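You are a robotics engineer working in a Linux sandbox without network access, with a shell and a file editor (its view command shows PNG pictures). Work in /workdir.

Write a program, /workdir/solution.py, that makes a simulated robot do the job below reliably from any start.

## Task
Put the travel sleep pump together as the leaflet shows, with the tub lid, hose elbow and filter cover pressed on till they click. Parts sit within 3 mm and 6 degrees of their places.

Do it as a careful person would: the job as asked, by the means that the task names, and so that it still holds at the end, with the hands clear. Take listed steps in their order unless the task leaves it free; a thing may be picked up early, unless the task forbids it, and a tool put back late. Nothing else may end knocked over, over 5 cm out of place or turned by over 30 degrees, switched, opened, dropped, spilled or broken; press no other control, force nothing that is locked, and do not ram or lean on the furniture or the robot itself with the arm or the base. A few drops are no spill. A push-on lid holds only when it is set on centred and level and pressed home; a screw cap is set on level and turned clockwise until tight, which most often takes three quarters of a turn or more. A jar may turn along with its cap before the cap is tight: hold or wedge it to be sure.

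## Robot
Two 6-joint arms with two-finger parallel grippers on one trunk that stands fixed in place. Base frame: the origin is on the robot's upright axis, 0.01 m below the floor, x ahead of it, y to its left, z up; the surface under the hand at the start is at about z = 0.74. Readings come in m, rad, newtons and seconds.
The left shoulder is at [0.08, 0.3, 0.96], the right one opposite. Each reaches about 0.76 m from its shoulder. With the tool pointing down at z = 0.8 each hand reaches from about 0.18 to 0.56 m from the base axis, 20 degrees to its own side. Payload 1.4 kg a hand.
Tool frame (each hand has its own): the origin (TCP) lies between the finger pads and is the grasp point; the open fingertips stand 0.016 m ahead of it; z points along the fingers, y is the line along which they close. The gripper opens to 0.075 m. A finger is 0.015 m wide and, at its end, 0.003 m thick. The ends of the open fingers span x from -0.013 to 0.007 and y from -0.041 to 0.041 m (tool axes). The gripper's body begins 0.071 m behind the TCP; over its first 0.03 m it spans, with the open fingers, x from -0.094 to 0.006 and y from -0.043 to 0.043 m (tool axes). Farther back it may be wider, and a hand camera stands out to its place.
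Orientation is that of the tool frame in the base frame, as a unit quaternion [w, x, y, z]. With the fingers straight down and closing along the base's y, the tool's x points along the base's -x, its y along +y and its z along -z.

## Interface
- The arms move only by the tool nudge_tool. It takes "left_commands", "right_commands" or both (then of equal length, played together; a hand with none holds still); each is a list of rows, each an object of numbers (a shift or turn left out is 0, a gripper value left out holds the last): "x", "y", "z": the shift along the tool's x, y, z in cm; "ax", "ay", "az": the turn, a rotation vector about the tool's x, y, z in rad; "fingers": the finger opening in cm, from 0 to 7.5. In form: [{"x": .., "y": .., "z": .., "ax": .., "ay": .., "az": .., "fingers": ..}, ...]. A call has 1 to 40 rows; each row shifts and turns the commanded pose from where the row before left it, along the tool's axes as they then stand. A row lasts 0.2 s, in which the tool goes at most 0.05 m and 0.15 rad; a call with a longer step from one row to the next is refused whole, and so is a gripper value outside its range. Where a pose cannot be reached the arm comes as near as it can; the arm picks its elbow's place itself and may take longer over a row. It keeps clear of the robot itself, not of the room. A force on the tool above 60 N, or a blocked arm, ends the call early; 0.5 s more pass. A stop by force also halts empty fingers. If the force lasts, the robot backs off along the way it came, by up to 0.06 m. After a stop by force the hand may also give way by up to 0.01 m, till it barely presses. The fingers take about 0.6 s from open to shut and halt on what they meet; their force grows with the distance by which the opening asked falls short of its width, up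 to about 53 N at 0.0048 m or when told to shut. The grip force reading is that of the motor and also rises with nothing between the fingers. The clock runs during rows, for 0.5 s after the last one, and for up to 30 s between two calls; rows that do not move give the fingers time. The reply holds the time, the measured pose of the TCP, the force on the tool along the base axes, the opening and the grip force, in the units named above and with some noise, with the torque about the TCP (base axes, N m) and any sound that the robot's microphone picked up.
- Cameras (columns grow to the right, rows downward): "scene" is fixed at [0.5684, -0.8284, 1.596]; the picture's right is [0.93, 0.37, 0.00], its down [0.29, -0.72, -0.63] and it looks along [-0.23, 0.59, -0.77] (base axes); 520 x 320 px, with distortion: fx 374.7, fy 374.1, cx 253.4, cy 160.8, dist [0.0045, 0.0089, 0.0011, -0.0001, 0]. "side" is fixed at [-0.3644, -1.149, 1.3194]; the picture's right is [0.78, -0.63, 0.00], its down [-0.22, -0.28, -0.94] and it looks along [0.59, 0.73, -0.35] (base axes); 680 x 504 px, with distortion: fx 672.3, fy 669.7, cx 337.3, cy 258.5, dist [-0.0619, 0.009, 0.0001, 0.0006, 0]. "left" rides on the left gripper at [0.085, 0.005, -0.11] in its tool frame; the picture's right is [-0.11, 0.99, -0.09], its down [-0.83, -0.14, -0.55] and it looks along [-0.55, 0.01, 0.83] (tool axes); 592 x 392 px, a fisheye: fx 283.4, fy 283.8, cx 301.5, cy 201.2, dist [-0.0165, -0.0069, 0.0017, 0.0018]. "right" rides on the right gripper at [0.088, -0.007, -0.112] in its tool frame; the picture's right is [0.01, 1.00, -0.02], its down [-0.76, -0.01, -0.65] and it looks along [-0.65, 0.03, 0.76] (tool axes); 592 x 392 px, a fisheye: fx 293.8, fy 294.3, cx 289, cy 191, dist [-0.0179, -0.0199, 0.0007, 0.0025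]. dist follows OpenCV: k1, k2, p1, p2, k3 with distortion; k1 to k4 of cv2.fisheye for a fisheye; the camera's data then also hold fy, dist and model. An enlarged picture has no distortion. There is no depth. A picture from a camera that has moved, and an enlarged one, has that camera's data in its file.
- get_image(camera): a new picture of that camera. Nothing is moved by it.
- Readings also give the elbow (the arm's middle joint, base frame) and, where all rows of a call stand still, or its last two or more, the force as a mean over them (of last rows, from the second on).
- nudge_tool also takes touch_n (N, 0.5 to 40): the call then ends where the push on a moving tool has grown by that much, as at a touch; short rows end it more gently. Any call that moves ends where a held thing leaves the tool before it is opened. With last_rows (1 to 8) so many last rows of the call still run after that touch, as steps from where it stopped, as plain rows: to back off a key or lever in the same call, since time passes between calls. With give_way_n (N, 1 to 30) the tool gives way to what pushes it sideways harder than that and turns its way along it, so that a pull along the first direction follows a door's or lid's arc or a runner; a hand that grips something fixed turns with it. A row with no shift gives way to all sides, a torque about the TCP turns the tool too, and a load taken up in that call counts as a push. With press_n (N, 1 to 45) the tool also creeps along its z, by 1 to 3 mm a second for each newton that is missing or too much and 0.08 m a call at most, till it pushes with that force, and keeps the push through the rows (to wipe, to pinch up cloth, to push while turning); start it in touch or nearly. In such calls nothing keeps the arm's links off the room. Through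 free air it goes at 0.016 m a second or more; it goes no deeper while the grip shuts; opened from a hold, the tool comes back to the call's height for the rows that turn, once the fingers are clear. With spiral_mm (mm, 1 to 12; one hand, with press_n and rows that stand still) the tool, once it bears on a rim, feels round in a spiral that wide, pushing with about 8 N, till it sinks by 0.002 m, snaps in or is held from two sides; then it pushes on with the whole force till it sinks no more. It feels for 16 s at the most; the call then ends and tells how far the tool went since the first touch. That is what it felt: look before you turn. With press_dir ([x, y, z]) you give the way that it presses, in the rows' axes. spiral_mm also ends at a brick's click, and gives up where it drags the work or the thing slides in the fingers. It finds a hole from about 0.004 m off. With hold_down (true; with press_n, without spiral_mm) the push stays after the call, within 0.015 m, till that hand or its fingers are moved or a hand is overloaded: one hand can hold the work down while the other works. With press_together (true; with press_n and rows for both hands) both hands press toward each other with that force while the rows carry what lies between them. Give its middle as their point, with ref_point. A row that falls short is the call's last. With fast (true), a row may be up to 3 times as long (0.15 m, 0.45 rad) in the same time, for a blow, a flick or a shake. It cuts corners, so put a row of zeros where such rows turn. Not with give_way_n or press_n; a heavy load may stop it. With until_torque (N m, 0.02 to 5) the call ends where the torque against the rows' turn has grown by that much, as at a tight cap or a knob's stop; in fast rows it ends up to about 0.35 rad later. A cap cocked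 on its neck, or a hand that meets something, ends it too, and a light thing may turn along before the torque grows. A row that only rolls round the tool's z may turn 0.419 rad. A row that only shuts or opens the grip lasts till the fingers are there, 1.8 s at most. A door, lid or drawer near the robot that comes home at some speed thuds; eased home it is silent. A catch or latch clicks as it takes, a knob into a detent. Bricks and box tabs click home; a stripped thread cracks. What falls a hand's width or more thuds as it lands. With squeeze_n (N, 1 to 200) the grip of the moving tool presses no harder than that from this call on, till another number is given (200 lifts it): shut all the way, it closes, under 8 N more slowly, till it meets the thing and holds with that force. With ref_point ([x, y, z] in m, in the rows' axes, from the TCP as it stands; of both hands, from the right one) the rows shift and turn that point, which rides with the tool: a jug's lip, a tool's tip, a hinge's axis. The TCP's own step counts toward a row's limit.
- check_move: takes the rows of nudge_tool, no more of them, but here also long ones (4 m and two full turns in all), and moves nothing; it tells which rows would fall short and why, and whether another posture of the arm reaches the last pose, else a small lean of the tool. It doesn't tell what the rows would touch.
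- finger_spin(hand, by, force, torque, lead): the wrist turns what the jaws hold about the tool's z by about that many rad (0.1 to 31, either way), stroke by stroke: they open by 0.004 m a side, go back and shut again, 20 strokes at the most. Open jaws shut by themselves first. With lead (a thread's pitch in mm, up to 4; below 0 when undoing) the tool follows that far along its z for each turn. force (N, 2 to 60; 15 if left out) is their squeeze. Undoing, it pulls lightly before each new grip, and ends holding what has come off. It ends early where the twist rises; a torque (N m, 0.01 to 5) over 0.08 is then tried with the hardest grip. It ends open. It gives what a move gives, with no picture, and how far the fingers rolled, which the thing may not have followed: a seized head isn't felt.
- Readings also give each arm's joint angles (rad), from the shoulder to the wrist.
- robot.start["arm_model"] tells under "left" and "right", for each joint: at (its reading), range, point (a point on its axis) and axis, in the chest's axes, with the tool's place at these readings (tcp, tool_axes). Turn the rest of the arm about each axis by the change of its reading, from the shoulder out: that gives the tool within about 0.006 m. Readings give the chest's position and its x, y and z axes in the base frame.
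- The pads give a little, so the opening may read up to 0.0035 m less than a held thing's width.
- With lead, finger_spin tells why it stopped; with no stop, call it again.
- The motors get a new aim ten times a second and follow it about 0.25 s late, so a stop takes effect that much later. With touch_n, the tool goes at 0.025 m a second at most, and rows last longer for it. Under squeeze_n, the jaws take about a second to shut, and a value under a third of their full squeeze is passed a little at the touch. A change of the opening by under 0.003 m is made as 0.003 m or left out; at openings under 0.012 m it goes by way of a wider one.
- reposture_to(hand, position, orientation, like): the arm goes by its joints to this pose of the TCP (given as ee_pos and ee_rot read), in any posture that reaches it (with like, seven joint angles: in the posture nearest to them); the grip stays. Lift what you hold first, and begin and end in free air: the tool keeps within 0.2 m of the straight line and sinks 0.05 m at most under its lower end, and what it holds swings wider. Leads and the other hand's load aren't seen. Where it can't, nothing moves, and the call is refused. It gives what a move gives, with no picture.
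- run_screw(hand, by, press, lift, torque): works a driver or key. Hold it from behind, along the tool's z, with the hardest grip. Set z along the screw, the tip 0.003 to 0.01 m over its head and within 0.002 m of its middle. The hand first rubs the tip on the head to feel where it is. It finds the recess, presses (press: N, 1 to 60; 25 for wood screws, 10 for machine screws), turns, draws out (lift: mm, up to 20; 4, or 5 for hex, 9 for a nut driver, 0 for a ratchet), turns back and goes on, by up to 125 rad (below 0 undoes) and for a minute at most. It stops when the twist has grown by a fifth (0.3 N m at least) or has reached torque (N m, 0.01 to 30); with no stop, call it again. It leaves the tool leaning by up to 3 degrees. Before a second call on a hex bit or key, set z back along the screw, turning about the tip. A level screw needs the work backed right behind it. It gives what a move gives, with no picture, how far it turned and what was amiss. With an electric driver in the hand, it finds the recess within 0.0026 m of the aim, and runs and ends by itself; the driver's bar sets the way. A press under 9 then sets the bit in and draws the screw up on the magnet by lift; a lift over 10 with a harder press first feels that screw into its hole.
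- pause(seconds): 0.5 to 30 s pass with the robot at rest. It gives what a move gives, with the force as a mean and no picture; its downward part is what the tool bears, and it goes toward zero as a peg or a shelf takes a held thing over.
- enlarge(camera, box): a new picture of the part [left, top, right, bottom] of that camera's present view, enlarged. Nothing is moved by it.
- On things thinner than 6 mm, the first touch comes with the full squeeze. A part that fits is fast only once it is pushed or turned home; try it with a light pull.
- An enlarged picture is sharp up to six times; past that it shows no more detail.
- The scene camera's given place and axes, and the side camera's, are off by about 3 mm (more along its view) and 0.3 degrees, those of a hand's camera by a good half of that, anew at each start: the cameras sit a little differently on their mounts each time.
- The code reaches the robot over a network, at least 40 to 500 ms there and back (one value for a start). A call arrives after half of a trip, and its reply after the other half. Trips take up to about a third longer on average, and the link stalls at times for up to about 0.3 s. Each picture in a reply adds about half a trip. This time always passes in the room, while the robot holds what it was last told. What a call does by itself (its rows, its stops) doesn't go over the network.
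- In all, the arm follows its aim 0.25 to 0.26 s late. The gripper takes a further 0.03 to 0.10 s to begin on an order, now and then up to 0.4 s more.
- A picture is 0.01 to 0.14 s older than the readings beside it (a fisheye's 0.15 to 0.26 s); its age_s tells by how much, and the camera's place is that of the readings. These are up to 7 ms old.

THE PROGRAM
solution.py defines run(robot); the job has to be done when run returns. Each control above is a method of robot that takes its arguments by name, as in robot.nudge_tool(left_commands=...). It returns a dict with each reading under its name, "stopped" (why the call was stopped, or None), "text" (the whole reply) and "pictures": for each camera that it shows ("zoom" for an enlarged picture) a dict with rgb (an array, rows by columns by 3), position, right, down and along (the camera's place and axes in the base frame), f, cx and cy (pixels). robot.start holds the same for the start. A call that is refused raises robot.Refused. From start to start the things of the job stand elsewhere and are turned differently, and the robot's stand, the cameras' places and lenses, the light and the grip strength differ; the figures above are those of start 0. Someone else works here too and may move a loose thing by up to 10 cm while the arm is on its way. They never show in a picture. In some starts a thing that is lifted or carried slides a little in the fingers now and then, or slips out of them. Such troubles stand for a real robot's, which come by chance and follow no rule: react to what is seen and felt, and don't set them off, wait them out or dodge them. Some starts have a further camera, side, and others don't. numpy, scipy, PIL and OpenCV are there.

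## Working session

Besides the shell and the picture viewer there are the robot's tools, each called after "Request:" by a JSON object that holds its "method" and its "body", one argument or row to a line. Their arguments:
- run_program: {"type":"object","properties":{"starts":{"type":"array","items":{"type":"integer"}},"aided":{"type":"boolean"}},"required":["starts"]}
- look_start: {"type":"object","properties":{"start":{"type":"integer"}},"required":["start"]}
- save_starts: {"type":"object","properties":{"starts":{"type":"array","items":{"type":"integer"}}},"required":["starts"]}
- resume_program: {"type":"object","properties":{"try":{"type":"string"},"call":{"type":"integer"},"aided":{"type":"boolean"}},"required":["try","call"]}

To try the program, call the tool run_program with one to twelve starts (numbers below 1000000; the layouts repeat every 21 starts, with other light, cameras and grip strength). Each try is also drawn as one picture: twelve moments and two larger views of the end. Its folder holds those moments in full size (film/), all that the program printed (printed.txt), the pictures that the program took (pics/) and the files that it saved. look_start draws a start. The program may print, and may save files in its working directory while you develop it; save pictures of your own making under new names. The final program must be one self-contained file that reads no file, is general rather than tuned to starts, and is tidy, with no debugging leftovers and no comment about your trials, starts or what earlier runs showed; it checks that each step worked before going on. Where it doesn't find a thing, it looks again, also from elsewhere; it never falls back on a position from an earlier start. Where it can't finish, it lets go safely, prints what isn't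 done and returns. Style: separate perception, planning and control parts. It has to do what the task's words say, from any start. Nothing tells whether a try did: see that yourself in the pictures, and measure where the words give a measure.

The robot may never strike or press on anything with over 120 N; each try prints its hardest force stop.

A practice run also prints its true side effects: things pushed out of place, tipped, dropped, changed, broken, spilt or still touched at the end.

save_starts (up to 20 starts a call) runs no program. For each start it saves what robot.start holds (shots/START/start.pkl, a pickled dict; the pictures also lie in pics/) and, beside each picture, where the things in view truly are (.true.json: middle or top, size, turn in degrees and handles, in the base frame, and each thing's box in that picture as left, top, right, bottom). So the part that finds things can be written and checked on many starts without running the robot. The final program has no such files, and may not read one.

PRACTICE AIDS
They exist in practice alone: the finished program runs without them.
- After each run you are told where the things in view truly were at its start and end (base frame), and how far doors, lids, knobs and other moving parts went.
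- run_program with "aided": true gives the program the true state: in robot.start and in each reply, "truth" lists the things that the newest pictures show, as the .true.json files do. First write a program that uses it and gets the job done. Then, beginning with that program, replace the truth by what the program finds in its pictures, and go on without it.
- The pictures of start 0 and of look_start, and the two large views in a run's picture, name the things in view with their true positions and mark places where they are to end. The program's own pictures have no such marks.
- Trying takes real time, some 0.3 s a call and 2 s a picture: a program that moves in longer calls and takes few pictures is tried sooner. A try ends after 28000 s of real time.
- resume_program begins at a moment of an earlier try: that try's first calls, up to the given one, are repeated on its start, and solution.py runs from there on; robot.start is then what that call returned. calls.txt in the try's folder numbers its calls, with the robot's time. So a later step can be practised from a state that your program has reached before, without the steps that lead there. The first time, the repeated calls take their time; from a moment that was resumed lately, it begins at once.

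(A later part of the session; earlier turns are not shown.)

```bash
cd /workdir && cat src/header.txt src/a_geometry.py src/b_arm.py src/c_camera.py
```

```text
"""Puts the travel sleep pump together: tub, baffle, seal, lid, hose elbow, both filters and their cover.

The file has five parts: geometry, models of the robot and the things, perception, planning and control.
Perception lays the models onto the edges in the pictures, and a Kalman filter learns from that both where
the things are and how far the arms' readings are off. Planning picks grasps, viewpoints and paths. Control
carries them out, and looks, feels and listens whether each step has worked.
"""
import contextlib
import functools
import itertools
import math

import cv2
import numpy as np
from scipy import ndimage, optimize, spatial
from scipy.spatial.transform import Rotation

# ======================================================================================
# Geometry: poses are 4 x 4 matrices, lengths are metres.
# ======================================================================================

MM = 0.001
DEG = math.pi / 180
UP = np.array([0.0, 0.0, 1.0])


def pose(position=(0, 0, 0), rotation=None):
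    result = np.eye(4)
    result[:3, 3] = position
    if rotation is not None:
        result[:3, :3] = rotation
    return result


def poses(positions, rotations):
    result = np.zeros(rotations.shape[:-2] + (4, 4))
    result[..., :3, :3], result[..., :3, 3], result[..., 3, 3] = rotations, positions, 1
    return result


def turns(axis, angles):
    """Rotation matrices about the x, y or z axis (0, 1 or 2)."""
    first, second = (axis + 1) % 3, (axis + 2) % 3
    result = np.zeros(np.shape(angles) + (3, 3))
    result[..., axis, axis] = 1
    result[..., first, first] = result[..., second, second] = np.cos(angles)
    result[..., second, first] = np.sin(angles)
    result[..., first, second] = -result[..., second, first]
    return result


def turn(vector):
    """The rotation matrix of a rotation vector."""
    return cv2.Rodrigues(np.asarray(vector, float))[0]


def turn_vector(rotation):
    return Rotation.from_matrix(rotation).as_rotvec()


def level_pose(position, heading):
    return pose(position, turn([0, 0, heading]))


def heading_of(frame):
    return math.atan2(frame[1, 0], frame[0, 0])


def inverse(frame):
    rotation = np.swapaxes(frame[..., :3, :3], -1, -2)
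    return poses(-(rotation @ frame[..., :3, 3:])[..., 0], rotation)


def apply(frame, points):
    """Points carried by a pose, or by each of several."""
    if frame.ndim == 2:
        return np.asarray(points) @ frame[:3, :3].T + frame[:3, 3]
    return points @ np.swapaxes(frame[..., :3, :3], -1, -2) + frame[..., None, :3, 3]


def shifted(frame, offset):
    """The pose moved by an offset given in the outer frame."""
    return poses(frame[..., :3, 3] + offset, frame[..., :3, :3])


def gap(first, second):
    """Distance and angle between two poses."""
    return (float(np.linalg.norm(first[:3, 3] - second[:3, 3])),
            float(np.linalg.norm(turn_vector(first[:3, :3].T @ second[:3, :3]))))


def blend(first, second, share):
    rotation = first[:3, :3] @ turn(share * turn_vector(first[:3, :3].T @ second[:3, :3]))
    return pose(first[:3, 3] + share * (second[:3, 3] - first[:3, 3]), rotation)


def unit(vectors):
    vectors = np.asarray(vectors, float)
    return vectors / np.maximum(np.linalg.norm(vectors, axis=-1, keepdims=True), 1e-12)


def wrap(angle):
    return (angle + math.pi) % (2 * math.pi) - math.pi
from a_geometry import *  # build: drop

# ======================================================================================
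# Models: the arms, the cameras and the things of the job.
# ======================================================================================

HANDS = ("left", "right")
LEAST_BEND = 0.2                            # an elbow straighter than this follows its aim badly
FINGERS_DOWN = np.diag([-1.0, 1.0, -1.0])


class Kinematics:
    """Closed-form kinematics of one arm: a swivel, three pitch joints, a wrist swing and a roll.

    Postures are held as (swivel, shoulder, elbow, pitch, swing, roll). Swivel is the azimuth of
    the arm's plane, and swing and roll are zero with the tool square to that plane."""

    def __init__(self, model, chest):
        used = [0, 1, 3, 4, 5, 6]
        at, limits = np.array(model["at"])[used], np.array(model["range"])[used]
        points, axes = np.array(model["point"])[used] + chest, np.array(model["axis"])[used]
        tool = pose(np.array(model["tcp"]) + chest, np.array(model["tool_axes"]).T)
        outward = np.cross(axes[1], UP)
        wrist = points[5] + axes[5] * np.dot(points[4] - points[5], axes[5])
        links = np.diff([points[1], points[2], points[3], wrist], axis=0)
        self.foot = np.array([*points[0, :2], points[1, 2]])
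        self.shoulder_offset = np.dot(points[1] - points[0], outward)
        self.lengths = np.linalg.norm(links, axis=1)
        self.zeros = wrap(np.arctan2(links @ outward, links[:, 2]) - np.cumsum(at[1:4]))
        self.wrist = apply(inverse(tool), wrist)
        self.signs = np.sign([axes[0, 2], 1, 1, 1, np.dot(axes[4], np.cross(links[2], axes[1])),
                              np.dot(axes[5], tool[:3, 2])])
        self.origin = np.array([0, 0, 0, 0, math.pi / 2, 0])
        self.limits = np.sort((limits - self.origin[:, None]) * self.signs[:, None], axis=1)

    def posture(self, readings):
        return (np.delete(readings, 2) - self.origin) * self.signs

    def skeleton(self, postures):
        """Shoulder, elbow, pitch joint and wrist centre: (..., 4, 3)."""
        postures = np.asarray(postures)
        angles = np.cumsum(postures[..., 1:4], axis=-1) + self.zeros
        lead = np.zeros(angles.shape[:-1] + (1,))
        out = self.shoulder_offset + np.concatenate([lead, np.cumsum(self.lengths * np.sin(angles), -1)], -1)
        rise = np.concatenate([lead, np.cumsum(self.lengths * np.cos(angles), -1)], -1)
        swivel = postures[..., :1]
        return self.foot + np.stack([out * np.cos(swivel), out * np.sin(swivel), rise], axis=-1)

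    def links(self, postures):
        """Frames of the upper arm, the forearm and the wrist link, each with z along the link."""
        postures = np.asarray(postures)
        angles = np.cumsum(postures[..., 1:4], axis=-1) + self.zeros
        return poses(self.skeleton(postures)[..., :3, :], turns(2, postures[..., :1]) @ turns(1, angles))

    def forward(self, postures):
        postures = np.asarray(postures)
        link = self.links(postures)[..., 2, :, :]
        rotation = link[..., :3, :3] @ turns(0, -postures[..., 4]) @ turns(2, postures[..., 5])
        return poses(link[..., :3, 3] + link[..., :3, 2] * self.lengths[2] - rotation @ self.wrist, rotation)

    def levers(self, postures, point):
        """How a point of the tool moves for a turn of each joint: (..., 6, 3)."""
        tool, links = self.forward(postures), self.links(postures)
        side = links[..., 0, :3, 1]
        axes = np.stack([UP + 0 * side, side, side, side, -links[..., 2, :3, 0], tool[..., :3, 2]], axis=-2)
        joints = self.skeleton(postures)[..., [0, 0, 1, 2, 3, 3], :]
        joints[..., 0, :] = self.foot
        return np.cross(axes, (tool[..., :3, :3] @ point + tool[..., :3, 3])[..., None, :] - joints)

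    def margin(self, postures):
        """How far (rad) postures stay from the nearest joint limit and from a straight elbow."""
        bend = postures[..., 2] + self.zeros[1] - self.zeros[0]
        free = np.minimum(postures - self.limits[:, 0], self.limits[:, 1] - postures).min(axis=-1)
        return np.minimum(free, bend - LEAST_BEND)

    def solve(self, tools):
        """Postures for tool poses; the elbow is straight where a pose is out of reach."""
        tools = np.asarray(tools)
        along, across = tools[..., :3, 2], tools[..., :3, 0]
        wrist = tools[..., :3, 3] + tools[..., :3, :3] @ self.wrist - self.foot
        swivel = np.arctan2(wrist[..., 1], wrist[..., 0])
        outward = np.stack([np.cos(swivel), np.sin(swivel), 0 * swivel], axis=-1)
        side = np.cross(UP, outward)
        swing = np.arcsin(np.clip((along * side).sum(-1), -1, 1))
        lean = np.arctan2((along * outward).sum(-1), along[..., 2]) % (2 * math.pi)
        square = outward * np.cos(lean)[..., None] - UP * np.sin(lean)[..., None]
        roll = np.arctan2((np.cross(square, across) * along).sum(-1), (square * across).sum(-1))
        upper, fore, last = self.lengths
        out = np.hypot(wrist[..., 0], wrist[..., 1]) - self.shoulder_offset - last * np.sin(lean)
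        rise = wrist[..., 2] - last * np.cos(lean)
        cosine = (out ** 2 + rise ** 2 - upper ** 2 - fore ** 2) / (2 * upper * fore)
        bend = np.arccos(np.clip(cosine, -1, 1))
        first = np.arctan2(out, rise) - np.arctan2(fore * np.sin(bend), upper + fore * np.cos(bend))
        sums = np.stack([first, first + bend, lean], axis=-1) - self.zeros
        pitches = np.diff(sums, axis=-1, prepend=0)
        return np.concatenate([swivel[..., None], pitches, swing[..., None], roll[..., None]], axis=-1)
from b_arm import *  # build: drop

HUES = np.float32([[0.33, 0.34, 0.33], [1, 0, -1], [-0.5, 1, -0.5]])


class Picture:
    """An image together with the camera that took it."""

    def __init__(self, data):
        axes = np.column_stack([data["right"], data["down"], data["along"]])
        self.pose = pose(data["position"], Rotation.from_matrix(axes).as_matrix())
        self.rgb = np.ascontiguousarray(data["rgb"])
        self.size = np.array(self.rgb.shape[1::-1])
        self.focal = np.array([data["f"], data.get("fy", data["f"])])
        self.centre = np.array([data["cx"], data["cy"]])
        self.lens = data.get("model")
        self.distortion = np.array(data.get("dist", ()), float)
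        self.camera, self.cast, self.screens = None, (0, 0), None

    def pixels(self, local):
        """Where points, given in the camera's own frame, show."""
        flat = local[..., :2] / np.maximum(local[..., 2:], 1e-4)
        if self.lens == "fisheye":
            radius = np.maximum(np.linalg.norm(flat, axis=-1, keepdims=True), 1e-9)
            angle = np.arctan(radius)
            flat = flat * angle * np.polyval([*self.distortion[::-1], 1], angle ** 2) / radius
        elif len(self.distortion):
            square = np.minimum((flat ** 2).sum(axis=-1, keepdims=True), 1.5)
            flat = flat * np.polyval([*self.distortion[1::-1], 1], square)
        return flat * self.focal + self.centre

    def project(self, points):
        return self.pixels(apply(inverse(self.pose), points))

    def colours(self):
        """Lightness against the picture's usual one, red over blue and green over magenta."""
        colours = cv2.transform(np.log(cv2.GaussianBlur(self.rgb.astype(np.float32), (0, 0), 1) + 8), HUES)
        return colours - np.float32([np.percentile(colours[::4, ::4, 0], 60), *self.cast])

    def colour_cast(self):
        """The tint of the light, given that most light surfaces in view are grey."""
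        colours = self.colours()
        return np.median(colours[colours[..., 0] > -0.2], axis=0)[1:]

    def slopes(self, grain):
        """Colour gradients along x and y for details of about `grain` pixels, and their noise level."""
        return self._slopes(0.8 * 2 ** int(np.clip(round(math.log2(max(grain, 0.5)) + 0.2), 0, 4)))

    def _slopes(self, blur):
        tones = np.log(cv2.GaussianBlur(self.rgb.astype(np.float32), (0, 0), blur) + 60)
        tones = cv2.transform(tones, HUES * np.float32([[1], [0.7], [0.8]]))
        slopes = [cv2.Scharr(tones, cv2.CV_32F, 1 - axis, axis, scale=blur / 13) for axis in (0, 1)]
        return slopes, 0.008 + 1.2 * float(np.median(np.linalg.norm(slopes[0][::4, ::4], axis=2)))
```

```bash
cd /workdir && cat src/d_shape.py src/e_things.py
```

```text
from c_camera import *  # build: drop

DARK, ANY, BRIGHT = -1, 0, 1

# Bounds on a colour's lightness, its red over blue and its green over magenta, as logarithms.
ANY_COLOUR = (-9, -9, -9), (9, 9, 9)
PALE = (-0.45, -0.25, -0.12), (9, 0.3, 0.12)
PAPER = (-0.8, -0.25, -0.12), (9, 0.36, 0.12)
GREY = (-1.1, -0.25, -0.12), (0.4, 0.27, 0.12)
BLACK = (-9, -0.3, -0.12), (-0.4, 0.3, 0.1)
BLUE = (-9, -9, -9), (9, -0.3, 0.15)
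GREEN = (-9, -9, 0.12), (9, 0.1, 9)
WOOD = (-9, 0.3, -9), (9, 9, 9)


def outline(half_x, half_y, radius, pieces=6):
    """A rectangle with rounded corners, counter-clockwise."""
    quarters = []
    for index, corner in enumerate([(1, 1), (-1, 1), (-1, -1), (1, -1)]):
        angles = (index + np.linspace(0, 1, pieces + 1 if radius else 1)) * math.pi / 2
        if radius >= max(half_x, half_y):
            angles = angles[:-1]
        centre = np.array(corner) * (half_x - radius, half_y - radius)
        quarters.append(centre + radius * np.column_stack([np.cos(angles), np.sin(angles)]))
    return np.vstack(quarters)


def box_planes(low, high):
    """Six half spaces (normal, offset); a point is inside where normal . point < offset for all."""
    return np.vstack([np.column_stack([np.eye(3), high]), np.column_stack([-np.eye(3), -np.asarray(low)])])


def carry_planes(frame, planes):
    normals = planes[..., :3] @ frame[:3, :3].T
    return np.concatenate([normals, planes[..., 3:] + (normals @ frame[:3, 3])[..., None]], axis=-1)


def block_distances(blocks, points):
    """How far points are from the nearest block, at the least; below 0 inside one."""
    return (blocks[..., :3] @ points.T - blocks[..., 3:]).max(axis=1).min(axis=0, initial=np.inf)


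class Shape:
    """What is known of a thing's form: the edges that may show in a picture, and convex
    blocks that stand for its bulk. It is described in millimetres at nominal size."""

    def __init__(self, colour=ANY_COLOUR, contrast=1.0):
        self.colour, self.contrast = colour, contrast
        self.ends = np.zeros((0, 2, 3))
        self.faces = np.zeros((0, 2, 3))    # the normals on both sides of an edge
        self.outward = np.zeros((0, 3))
        self.weights = np.zeros((0, 2))     # how well an edge shows as an outline and as a crease
        self.tones = np.zeros(0)            # whether the inner side of an outline is dark or bright
        self.blocks = np.zeros((0, 6, 4))

    def _add_edges(self, starts, stops, first, second, weights, tone, frame, outward=None):
        count = len(starts)
        faces = np.stack([np.broadcast_to(first, (count, 3)), np.broadcast_to(second, (count, 3))], axis=1)
        outward = faces.sum(axis=1) if outward is None else outward
        self.ends = np.vstack([self.ends, apply(frame, np.stack([starts, stops], axis=1)) * MM])
        self.faces = np.vstack([self.faces, faces @ frame[:3, :3].T])
        self.outward = np.vstack([self.outward, unit(outward) @ frame[:3, :3].T])
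        self.weights = np.vstack([self.weights, np.broadcast_to(weights, (count, 2))])
        self.tones = np.append(self.tones, np.full(count, tone))

    def solid(self, half, profile, at=(0, 0, 0), radius=0, tone=ANY, crease=0.5, weight=1.0, axes=None):
        """A convex body: a rounded rectangle, drawn in at each (height, inset) of the profile."""
        frame = pose(at, axes)
        rings = np.array([np.insert(outline(half[0] - inset, half[1] - inset, radius and max(radius - inset, 0.1)),
                                    2, height, axis=1) for height, inset in profile])
        onward = np.roll(rings, -1, axis=1)
        sides = unit(np.cross((onward - rings)[:-1], np.diff(rings, axis=0)))
        layers = [-UP, *sides, UP]
        for index, ring in enumerate(rings):
            self._add_edges(ring, onward[index], layers[index], layers[index + 1], (weight, crease), tone, frame)
        for index, side in enumerate(sides):
            self._add_edges(rings[index], rings[index + 1], side, np.roll(side, 1, axis=0),
                            (weight, 0 if radius else crease), tone, frame)
        return self

    def mark(self, half, at, radius=0, tone=ANY, weight=1.0, axes=None):
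        """The border of a print or of an opening on a flat face."""
        ring = np.insert(outline(*half, radius), 2, 0, axis=1)
        onward = np.roll(ring, -1, axis=0)
        self._add_edges(ring, onward, UP, np.zeros(3), (weight, 0), tone, pose(at, axes),
                        outward=np.cross(onward - ring, UP))
        return self

    def line(self, points, outward, facing, tone):
        """A stretch of outline that shows from one side."""
        self._add_edges(points[:-1], points[1:], facing, np.zeros(3), (1, 0), tone, np.eye(4), outward)
        return self

    def block(self, half, heights, at=(0, 0, 0), axes=None):
        planes = box_planes((-half[0], -half[1], heights[0]), (*half, heights[1]))
        self.blocks = np.vstack([self.blocks, [carry_planes(pose(at, axes), planes) * (1, 1, 1, MM)]])
        return self

    def post(self, radius, heights, at=(0, 0, 0), axes=np.eye(3)):
        """The bulk of a cylinder, as blocks that lie within it."""
        for step in range(4):
            self.block((radius * math.cos(math.pi / 8), radius * math.sin(math.pi / 8)), heights, at,
                       axes @ turn([0, 0, step * math.pi / 4]))
        return self

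    def walls(self, outer, inner, heights, at=(0, 0, 0)):
        middle, thickness = np.add(outer, inner) / 2, np.subtract(outer, inner) / 2
        for side in (1, -1):
            self.block((thickness[0], outer[1]), heights, np.add(at, (side * middle[0], 0, 0)))
            self.block((outer[0], thickness[1]), heights, np.add(at, (0, side * middle[1], 0)))
        return self

    def finish(self):
        corners = self.ends.reshape(-1, 3)
        self.middle = (corners.min(axis=0) + corners.max(axis=0)) / 2
        self.radius = np.linalg.norm(corners - self.middle, axis=1).max()
        points = np.linspace(self.ends[:, 0], self.ends[:, 1], 12).reshape(-1, 3)
        points = points[np.argsort(-np.linalg.norm(points - self.middle, axis=1))]
        self.points = points[np.unique(np.round((points - self.middle) / (self.radius / 5)), axis=0,
                                       return_index=True)[1]]
        return self


def chamfered(low, high, foot=0.0, top=0.0):
    """The profile of a body with cut edges."""
    return (([(low, foot)] if foot else []) + [(low + foot, 0), (high - top, 0)] + ([(high, top)] if top else []))


def rounded(low, high, foot=0.0, top=0.0):
    """The profile of a body with rounded edges."""
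    quarter = [(1 - math.cos(angle), 1 - math.sin(angle)) for angle in np.linspace(0, math.pi / 2, 4)]
    lower = [(low + foot * rise, foot * inset) for rise, inset in quarter] if foot else [(low, 0)]
    upper = [(high - top * rise, top * inset) for rise, inset in quarter[::-1]] if top else [(high, 0)]
    return lower + upper


def hidden(eye, points, blocks, shrink=0.4 * MM):
    """Which points have a block between them and the eye. A camera's own housing hides nothing."""
    blocks = blocks[(blocks[..., :3] @ eye - blocks[..., 3]).max(axis=1) > 20 * MM]
    if not len(blocks) or not len(points):
        return np.zeros(len(points), bool)
    normals = blocks[..., :3].transpose(1, 0, 2)
    slack = (blocks[..., 3].T - shrink - normals @ eye)[..., None].astype(np.float32)
    rates = (normals @ (points - eye).T).astype(np.float32) + np.float32(1e-12)
    crossing = slack / rates
    enter = np.where(rates < 0, crossing, 0).max(axis=0)
    leave = np.where(rates > 0, crossing, 1).min(axis=0)
    return (enter < np.minimum(leave, 1)).any(axis=0)
from d_shape import *  # build: drop

FRONT, BACK, SIDEWAYS = turns(0, math.pi / 2), turns(0, -math.pi / 2), turns(2, math.pi / 2)
BAY, HOLDER, KNOB = (66, 0, 0), (-45, 32, 0), (-10, -35, 0)
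LOOSE, TIGHT, CLICKS = range(3)


def pump_shape():
    """x runs to the tub's bay, y to the pump's back, and z up from the table."""
    shape = Shape().solid((104, 67.4), rounded(0, 16, 2, 2), (-2.2, 0, 0), 12.4, DARK, crease=0, weight=0.6)
    shape.block((100, 66), (0, 15))
    body = (-42, 0, 0)
    shape.solid((65, 68), rounded(16, 82, 4.3, 4.3), body, 14, crease=0, weight=0.7)
    shape.block((64.5, 57), (16, 81), body).block((54, 67.5), (16, 81), body).block((61, 64), (16, 82), body)
    shape.mark((28, 17), (-70, -35, 82.5), tone=DARK).mark((25.1, 14.05), (-70, -35, 82.5), tone=BRIGHT)
    shape.solid((13.9, 13.9), chamfered(82, 89, 0, 1.5), KNOB, 13.9, DARK, crease=0).post(13.9, (82, 89), KNOB)
    shape.solid((25.4, 14.3), chamfered(82, 94), HOLDER, tone=DARK, crease=0.3).block((25.4, 14.3), (82, 93.5), HOLDER)
    shape.solid((37.6, 64.6), chamfered(16, 40), BAY, crease=0.7).walls((37.6, 64.6), (29.4, 56.4), (14, 37), BAY)
    shape.walls((37.6, 64.6), (32.4, 59.4), (14, 40), BAY)
    shape.mark((29.4, 56.4), (66, 0, 37), tone=DARK, weight=0.7).mark((26, 26), (66, 0, 16.3), 26, BRIGHT)
    for vent in range(-6, 7, 2):
        shape.mark((1, 9), (6 * vent - 43, -68.1, 35), tone=DARK, weight=0.4, axes=FRONT)
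    return shape.finish()


def tub_shape():
    shape = Shape(PALE, 0.6).solid((29, 56), chamfered(0.5, 60), crease=0.8).walls((29, 56), (26, 53), (0, 60))
    shape.mark((26, 53), (0, 0, 60)).mark((26, 53), (0, 0, 4), weight=0.4).block((28, 55), (0, 4))
    for side, axes in ((-1, FRONT), (1, BACK)):
        shape.mark((18, 0.6), (0, 56.1 * side, 45), tone=DARK, axes=axes).block((2, 5.8), (4, 39), (24 * side, 0, 0))
    return shape.finish()


def slab_shape(half, height, chamfer, colour):
    shape = Shape(colour).solid(half, chamfered(0, height, chamfer, chamfer), crease=0.4)
    return shape.block(half, (0.2, height - 0.2)).finish()


def seal_shape():
    shape = Shape(BLUE).solid((29, 56), rounded(4, 9, 1.3, 1.3), radius=1, crease=0)
    shape.walls((28.8, 55.8), (22, 49), (4, 9)).walls((25.6, 52.6), (22, 49), (0, 8))
    return shape.mark((22, 49), (0, 0, 8.5), weight=0.8).mark((22, 49), (0, 0, 0.3), weight=0.8).finish()


def lid_shape():
    shape = Shape(BLACK).solid((29, 56), rounded(4.7, 16.2, 2, 2), radius=5, tone=DARK, crease=0)
    shape.solid((21.6, 48.6), chamfered(0, 4.7), tone=DARK, crease=0, weight=0.2)
    shape.block((28, 55), (4.7, 16.2)).block((21.6, 48.6), (0, 5))
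    shape.solid((15, 15), chamfered(16.2, 30), radius=15, crease=0.8).post(15, (16.2, 28.5))
    return shape.mark((11.2, 11.2), (0, 0, 29), 11.2, DARK).finish()


def elbow_shape():
    """The plug points down and the spout along y."""
    shape = Shape(PALE).solid((11, 11), chamfered(0, 14, 1.5), radius=11, crease=0.3).post(11, (1, 14))
    shape.solid((13.5, 13.5), chamfered(14, 46, 1, 4), radius=13.5, crease=0.4).post(13.5, (15, 43))
    shape.solid((11, 11), chamfered(0, 34, 0, 1), (0, 0, 31), 11, crease=0.3, axes=BACK)
    shape.post(11, (0, 33), (0, 0, 31), BACK).block((7, 7), (40, 46))
    return shape.mark((9.1, 9.1), (0, 34, 31), 9.1, DARK, axes=BACK).finish()


def pleated_shape():
    shape = slab_shape((22, 3), 30, 0.8, PAPER)
    for (side, axes), pleat in itertools.product(((-1, FRONT), (1, BACK)), (-18, -6, 6, 18)):
        shape.mark((0.5, 12), (pleat, 3 * side, 15), tone=DARK, weight=0.4, axes=axes)
    return shape


def cover_shape():
    shape = Shape(BLACK).solid((29, 18), rounded(0, 34, 1.35, 1.35), radius=1.35, tone=DARK, crease=0)
    for slot in range(-4, 5):
        shape.mark((1.06, 11), (5 * slot, 0, 34), tone=DARK, weight=0.4)
    return shape.block((28.8, 17.8), (0, 34)).finish()


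def board_shape(fixtures):
    """A parts board with its rails and clips, each given as (middle, half size, height, corner radius)."""
    shape = Shape(WOOD).solid((100, 130), chamfered(0, 8), radius=10).block((97, 127), (0, 6))
    for middle, half, height, radius in fixtures:
        shape.solid(half, chamfered(8, height), (*middle, 0), radius).block(half, (0, height - 2), (*middle, 0))
    return shape.finish()


def leaflet_shape():
    """A sheet that leans back on a stand from its lower edge, toward x."""
    lean = turns(1, 30 * DEG)
    shape = Shape().solid((1, 210), chamfered(0, 303), axes=lean)
    return shape.block((50, 210), (0, 303), 49 * lean[:, 0], lean).finish()


class Grip:
    """Two opposite patches that the pads can take. They lie across y of `axes` and reach `half` along its x and z."""

    def __init__(self, at, axes, width, half, penalty=0.0):
        self.at, self.axes, self.penalty = np.array(at) * MM, axes, penalty
        self.width, self.half = width * MM, np.array(half) * MM


def resting_poses(shape, symmetries):
    """The ways in which a shape can lie on a table: (rotation, height of its origin, how steady it is)."""
    points = np.unique(shape.ends.reshape(-1, 3).round(5), axis=0)
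    hull = spatial.ConvexHull(points)
    weight_at = shape.middle * (0.4, 0.4, 1)
    rests = []
    for *normal, offset in np.unique(hull.equations.round(4), axis=0):
        rotation = Rotation.align_vectors([-UP], [normal])[0].as_matrix()
        turned, centre = points @ rotation.T, rotation @ weight_at
        footprint = cv2.convexHull((turned[turned[:, 2] < offset + 0.3 * MM, :2] / MM).astype(np.float32))
        steadiness = cv2.pointPolygonTest(footprint, tuple(centre[:2] / MM), True) * MM / (centre[2] - offset)
        rests.append((rotation, -offset, steadiness))
    kept = []
    for rest in sorted(rests, key=lambda rest: -rest[2] * (1 + 0.01 * rest[0][2, 2])):
        if rest[2] > 0.02 and all(np.max(rest[0][2] @ symmetries[:, :3, :3] @ other[0][2]) < 0.9 for other in kept):
            kept.append(rest)
    return kept


class Part:
    """A part and how it goes onto the pump; lengths are given in millimetres.

    seat: where its origin ends up on the pump. heights: how far above that it may first touch something,
    is within its guides, and may be let go. pushes: (spot, finger opening) for pushing it home.
    flips: the axes about which half a turn leaves it as it was."""

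    def __init__(self, name, shape, seat, heights, grips, pushes, fit=LOOSE, flips=(2,), squeeze=25):
        self.name, self.shape, self.grips, self.squeeze = name, shape, grips, squeeze
        self.tight, self.clicks = fit != LOOSE, fit == CLICKS
        self.seat = np.array(seat) * MM
        self.lead, self.guided, self.short = np.array(heights) * MM
        self.pushes = [(np.array(spot) * MM, opening * MM) for spot, opening in pushes]
        self.symmetries = np.array([np.eye(4)] + [pose(shape.middle, turns(axis, math.pi)) @ pose(-shape.middle)
                                                  for axis in flips])
        self.rests = resting_poses(shape, self.symmetries)
        self.topples = any(rotation[2, 2] > 0.9 and steadiness < 0.4 for rotation, _, steadiness in self.rests)


def rim_grips(half, thickness, height, half_height):
    """Grips on each of a frame's four sides."""
    grips = []
    for side in (1, -1):
        grips += [Grip((side * (half[0] - thickness / 2), 0, height), SIDEWAYS, thickness, (30, half_height)),
                  Grip((0, side * (half[1] - thickness / 2), height), np.eye(3), thickness, (18, half_height))]
    return grips


def slab_grips(half, height, edge_penalty):
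    middle = (0, 0, height / 2)
    return [Grip(middle, np.eye(3), 2 * half[1], (half[0] - 1, height / 2 - 1)),
            Grip(middle, SIDEWAYS, 2 * half[0], (half[1] - 1, height / 2 - 1), edge_penalty)]


def elbow_grips():
    grips = [Grip((0, 10.25, 31), np.eye(3), 47.5, (0, 10))] * 3
    grips += [Grip((0, 0, 29), turns(2, angle * DEG), 27, (0, 13)) for angle in range(45, 136, 15)]
    return grips + [Grip((0, 24, 31), turns(1, angle * DEG) @ FRONT, 22, (0, 8), 0.5) for angle in (0, 90)]


PUMP, LEAFLET = "pump", "leaflet"
PARTS = [
    Part("water tub", tub_shape(), (66, 0, 16), (24, 18, 6),
         [Grip((0, 0, 48), SIDEWAYS, 58, (30, 12)), *rim_grips((29, 56), 3, 48, 12)],
         [((27.5, 0, 60), 0)]),
    Part("baffle", slab_shape((25.5, 1.75), 51, 0.8, GREY), (66, 0, 20), (56, 30, 22), slab_grips((25.6, 1.75), 51, 0.5),
         [((0, 0, 51), 0)], flips=(0, 1, 2)),
    Part("tub seal", seal_shape(), (66, 0, 72.3), (4, 4.5, 3), rim_grips((29, 56), 7, 6.5, 2.5),
         [((25.5, 0, 9), 0)]),
    Part("tub lid", lid_shape(), (66, 0, 77.5), (5, 4.5, 1),
         [Grip((0, 0, 10.5), SIDEWAYS, 58, (20, 4.5))] * 4
         + [Grip((0, 0, 23), turns(2, angle * DEG), 30, (0, 7), 0.3) for angle in range(0, 180, 15)],
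         [((0, 0, 16.2), 40)], CLICKS),
    Part("hose elbow", elbow_shape(), (66, 0, 93.7), (14, 10, 3), elbow_grips(),
         [((0, 0, 46), 0)], CLICKS, flips=()),
    Part("pleated filter", pleated_shape(), (-45, 24.1, 82), (12, 11, 6), slab_grips((22, 3), 30, 0),
         [((0, 0, 30), 0)], TIGHT, flips=(0, 1, 2)),
    Part("coarse filter", slab_shape((22, 5.5), 30, 1, GREEN), (-45, 37.4, 82), (12, 11, 6), slab_grips((22, 5.5), 30, 0),
         [((0, 0, 30), 0)], TIGHT, flips=(0, 1, 2)),
    Part("filter cover", cover_shape(), (-45, 32, 82.6), (30, 8, 5),
         [Grip((0, 0, 17), np.eye(3), 36, (27, 16)), Grip((0, 0, 17), SIDEWAYS, 58, (16, 16), 0.1)],
         [((0, 0, 34), 0)], CLICKS),
]
BOARDS = {
    "tub board": board_shape([((48, 32), (37, 4), 20, 0), ((48, 100), (37, 4), 20, 0),
                              ((-48, -26), (37, 4), 16, 0), ((-48, -96), (37, 4), 16, 0),
                              ((-75, 70), (3, 6), 22, 0), ((-24, 70), (3, 6), 22, 0)]),
    "filter board": board_shape([((45, 60), (16, 16), 18, 16), ((23, -30), (3, 10), 18, 0), ((67, -30), (3, 10), 18, 0),
                                 ((23, -88), (3, 7), 18, 0), ((67, -88), (3, 7), 18, 0)]),
}
SHAPES = {PUMP: pump_shape(), LEAFLET: leaflet_shape(), **BOARDS, **{part.name: part.shape for part in PARTS}}
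STANDING_FLAT = (PUMP, LEAFLET, *BOARDS)

# The hand in its tool frame, in millimetres. A section is (z, least x, most x, least y, most y); for
# a finger, y counts outward from its pad.
FINGER = [(16, -6, 6.5, 0, 3), (-13, -27, 7, 0, 8), (-40, -48, 7, 0, 18), (-57, -75, 7, 0, 24),
          (-64, -100, 7, 0, 26), (-80, -100, 7, 0, 26)]
FINGER_GRAIN = (5, 10, 16, 20, 28)
PALM = [(-66, -97, 7, -45, 45), (-101, -97, 7, -45, 45)]
WRIST = [(-101, -74, -14, -30, 30), (-198, -74, -14, -30, 30)]
ARM_LINKS = [[(0, -45, 45, -45, 45), (300, -45, 45, -45, 45)], [(-40, -90, 40, -40, 40), (270, -40, 35, -40, 40)],
             [(-35, -95, 35, -36, 36), (100, -95, 35, -32, 32)]]
WIDEST = 75 * MM
TIP_CORNERS = np.array([[-5.5, 0, 16], [6, 0, 16]]) * MM


def fingertip_shape(opening):
    """The outline of both fingertips as the hand's own camera sees it."""
    outline_points = np.array([(6.3, 13.2, -26.3), (6.1, 7.67, -12.7), (6.6, 2.44, 14.3), (5.6, 1.84, 14.8),
                               (5.6, 0.2, 14.8), (-4.3, 0.05, 14.8), (-16.7, 0.07, 1.7), (-39.7, 1.1, -28.3)])
    outward = np.array([(0, 1, 0), (0, 1, 0), (0, 1, 1), (0, 0, 1), (0, -1, 1), (0, -1, 0), (0, -1, 0)], float)
    shape = Shape()
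    for mirror in ((1, 1, 1), (1, -1, 1)):
        shape.line((outline_points + (0, opening / MM / 2, 0)) * mirror, outward * mirror, (1, 0, 0), DARK)
    return shape.finish()


class Loft:
    """The convex block between two sections, as half spaces and as points on its skin."""

    def __init__(self, sections, grain, frame=np.eye(4), side=0):
        corners = np.array([[[(x, y * (side or 1), z) for y in spans[2:]] for x in spans[:2]]
                            for z, *spans in sections])
        corners = apply(frame, corners * MM)
        self.side = side
        self.planes = []
        for axis, end in itertools.product(range(3), range(2)):
            face = corners.take(end, axis)
            normal = unit(np.cross(face[1, 1] - face[0, 0], face[1, 0] - face[0, 1]))
            normal *= np.sign(normal @ (face.mean(axis=(0, 1)) - corners.mean(axis=(0, 1, 2))))
            self.planes.append([*normal, (face @ normal).max()])
        shares = [np.linspace(0, 1, 1 + math.ceil(np.linalg.norm(np.diff(corners, axis=axis), axis=-1).mean()
                                                  / (grain * MM))) for axis in range(3)]
        grid = np.einsum("ai,bj,ck,ijkd->abcd", *[np.column_stack([1 - share, share]) for share in shares], corners)
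        skin = np.ones(grid.shape[:3], bool)
        skin[1:-1, 1:-1, 1:-1] = False
        self.points = grid[skin]


class Bulk:
    """The room that an arm takes up, and how far each point of its skin should stay from other things."""

    def __init__(self, mount):
        back = apply(mount, (0, 0, -15 * MM))
        reach = np.array([-44, 0, -125]) * MM - back
        across = unit(np.cross(reach, UP))
        stalk = pose(back, np.column_stack([across, np.cross(unit(reach), across), unit(reach)]))
        lofts = [Loft(FINGER[index:index + 2], grain, side=side)
                 for side in (1, -1) for index, grain in enumerate(FINGER_GRAIN)]
        lofts += [Loft(PALM, 22), Loft(WRIST, 30), Loft([(-27, -12, 12, -12, 12), (-2, -12, 12, -12, 12)], 13, mount),
                  Loft([(0, -6, 6, -6, 6), (np.linalg.norm(reach) / MM, -6, 6, -6, 6)], 20, stalk)]
        self.links = [Loft(sections, 50) for sections in ARM_LINKS]
        self.planes = np.array([loft.planes for loft in lofts])
        self.plane_travel = self.planes[..., 1:2] * np.array([[[0, 0, 0, loft.side / 2]] for loft in lofts])
        self.points = np.vstack([loft.points for loft in lofts])
        self.point_travel = np.vstack([np.tile([0, loft.side / 2, 0], (len(loft.points), 1)) for loft in lofts])
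        spread_out = self.points + self.point_travel * WIDEST
        self.outermost = spread_out[spatial.ConvexHull(spread_out).vertices]
        self.allowance = np.concatenate([MM + 0.04 * np.linalg.norm(self.points - (0, 0, 16 * MM), axis=1),
                                         np.full(sum(len(link.points) for link in self.links[1:]), 15 * MM)])

    def skin(self, tools, links, openings):
        hand = self.points + self.point_travel * np.reshape(openings, (-1, 1, 1))
        return np.concatenate([apply(tools, hand)] + [apply(links[:, index], self.links[index].points)
                                                      for index in (1, 2)], axis=1)

    def blocks(self, tool, links, opening):
        return np.vstack([carry_planes(tool, self.planes + self.plane_travel * opening),
                          [carry_planes(frame, np.array(link.planes)) for frame, link in zip(links, self.links)]])
```

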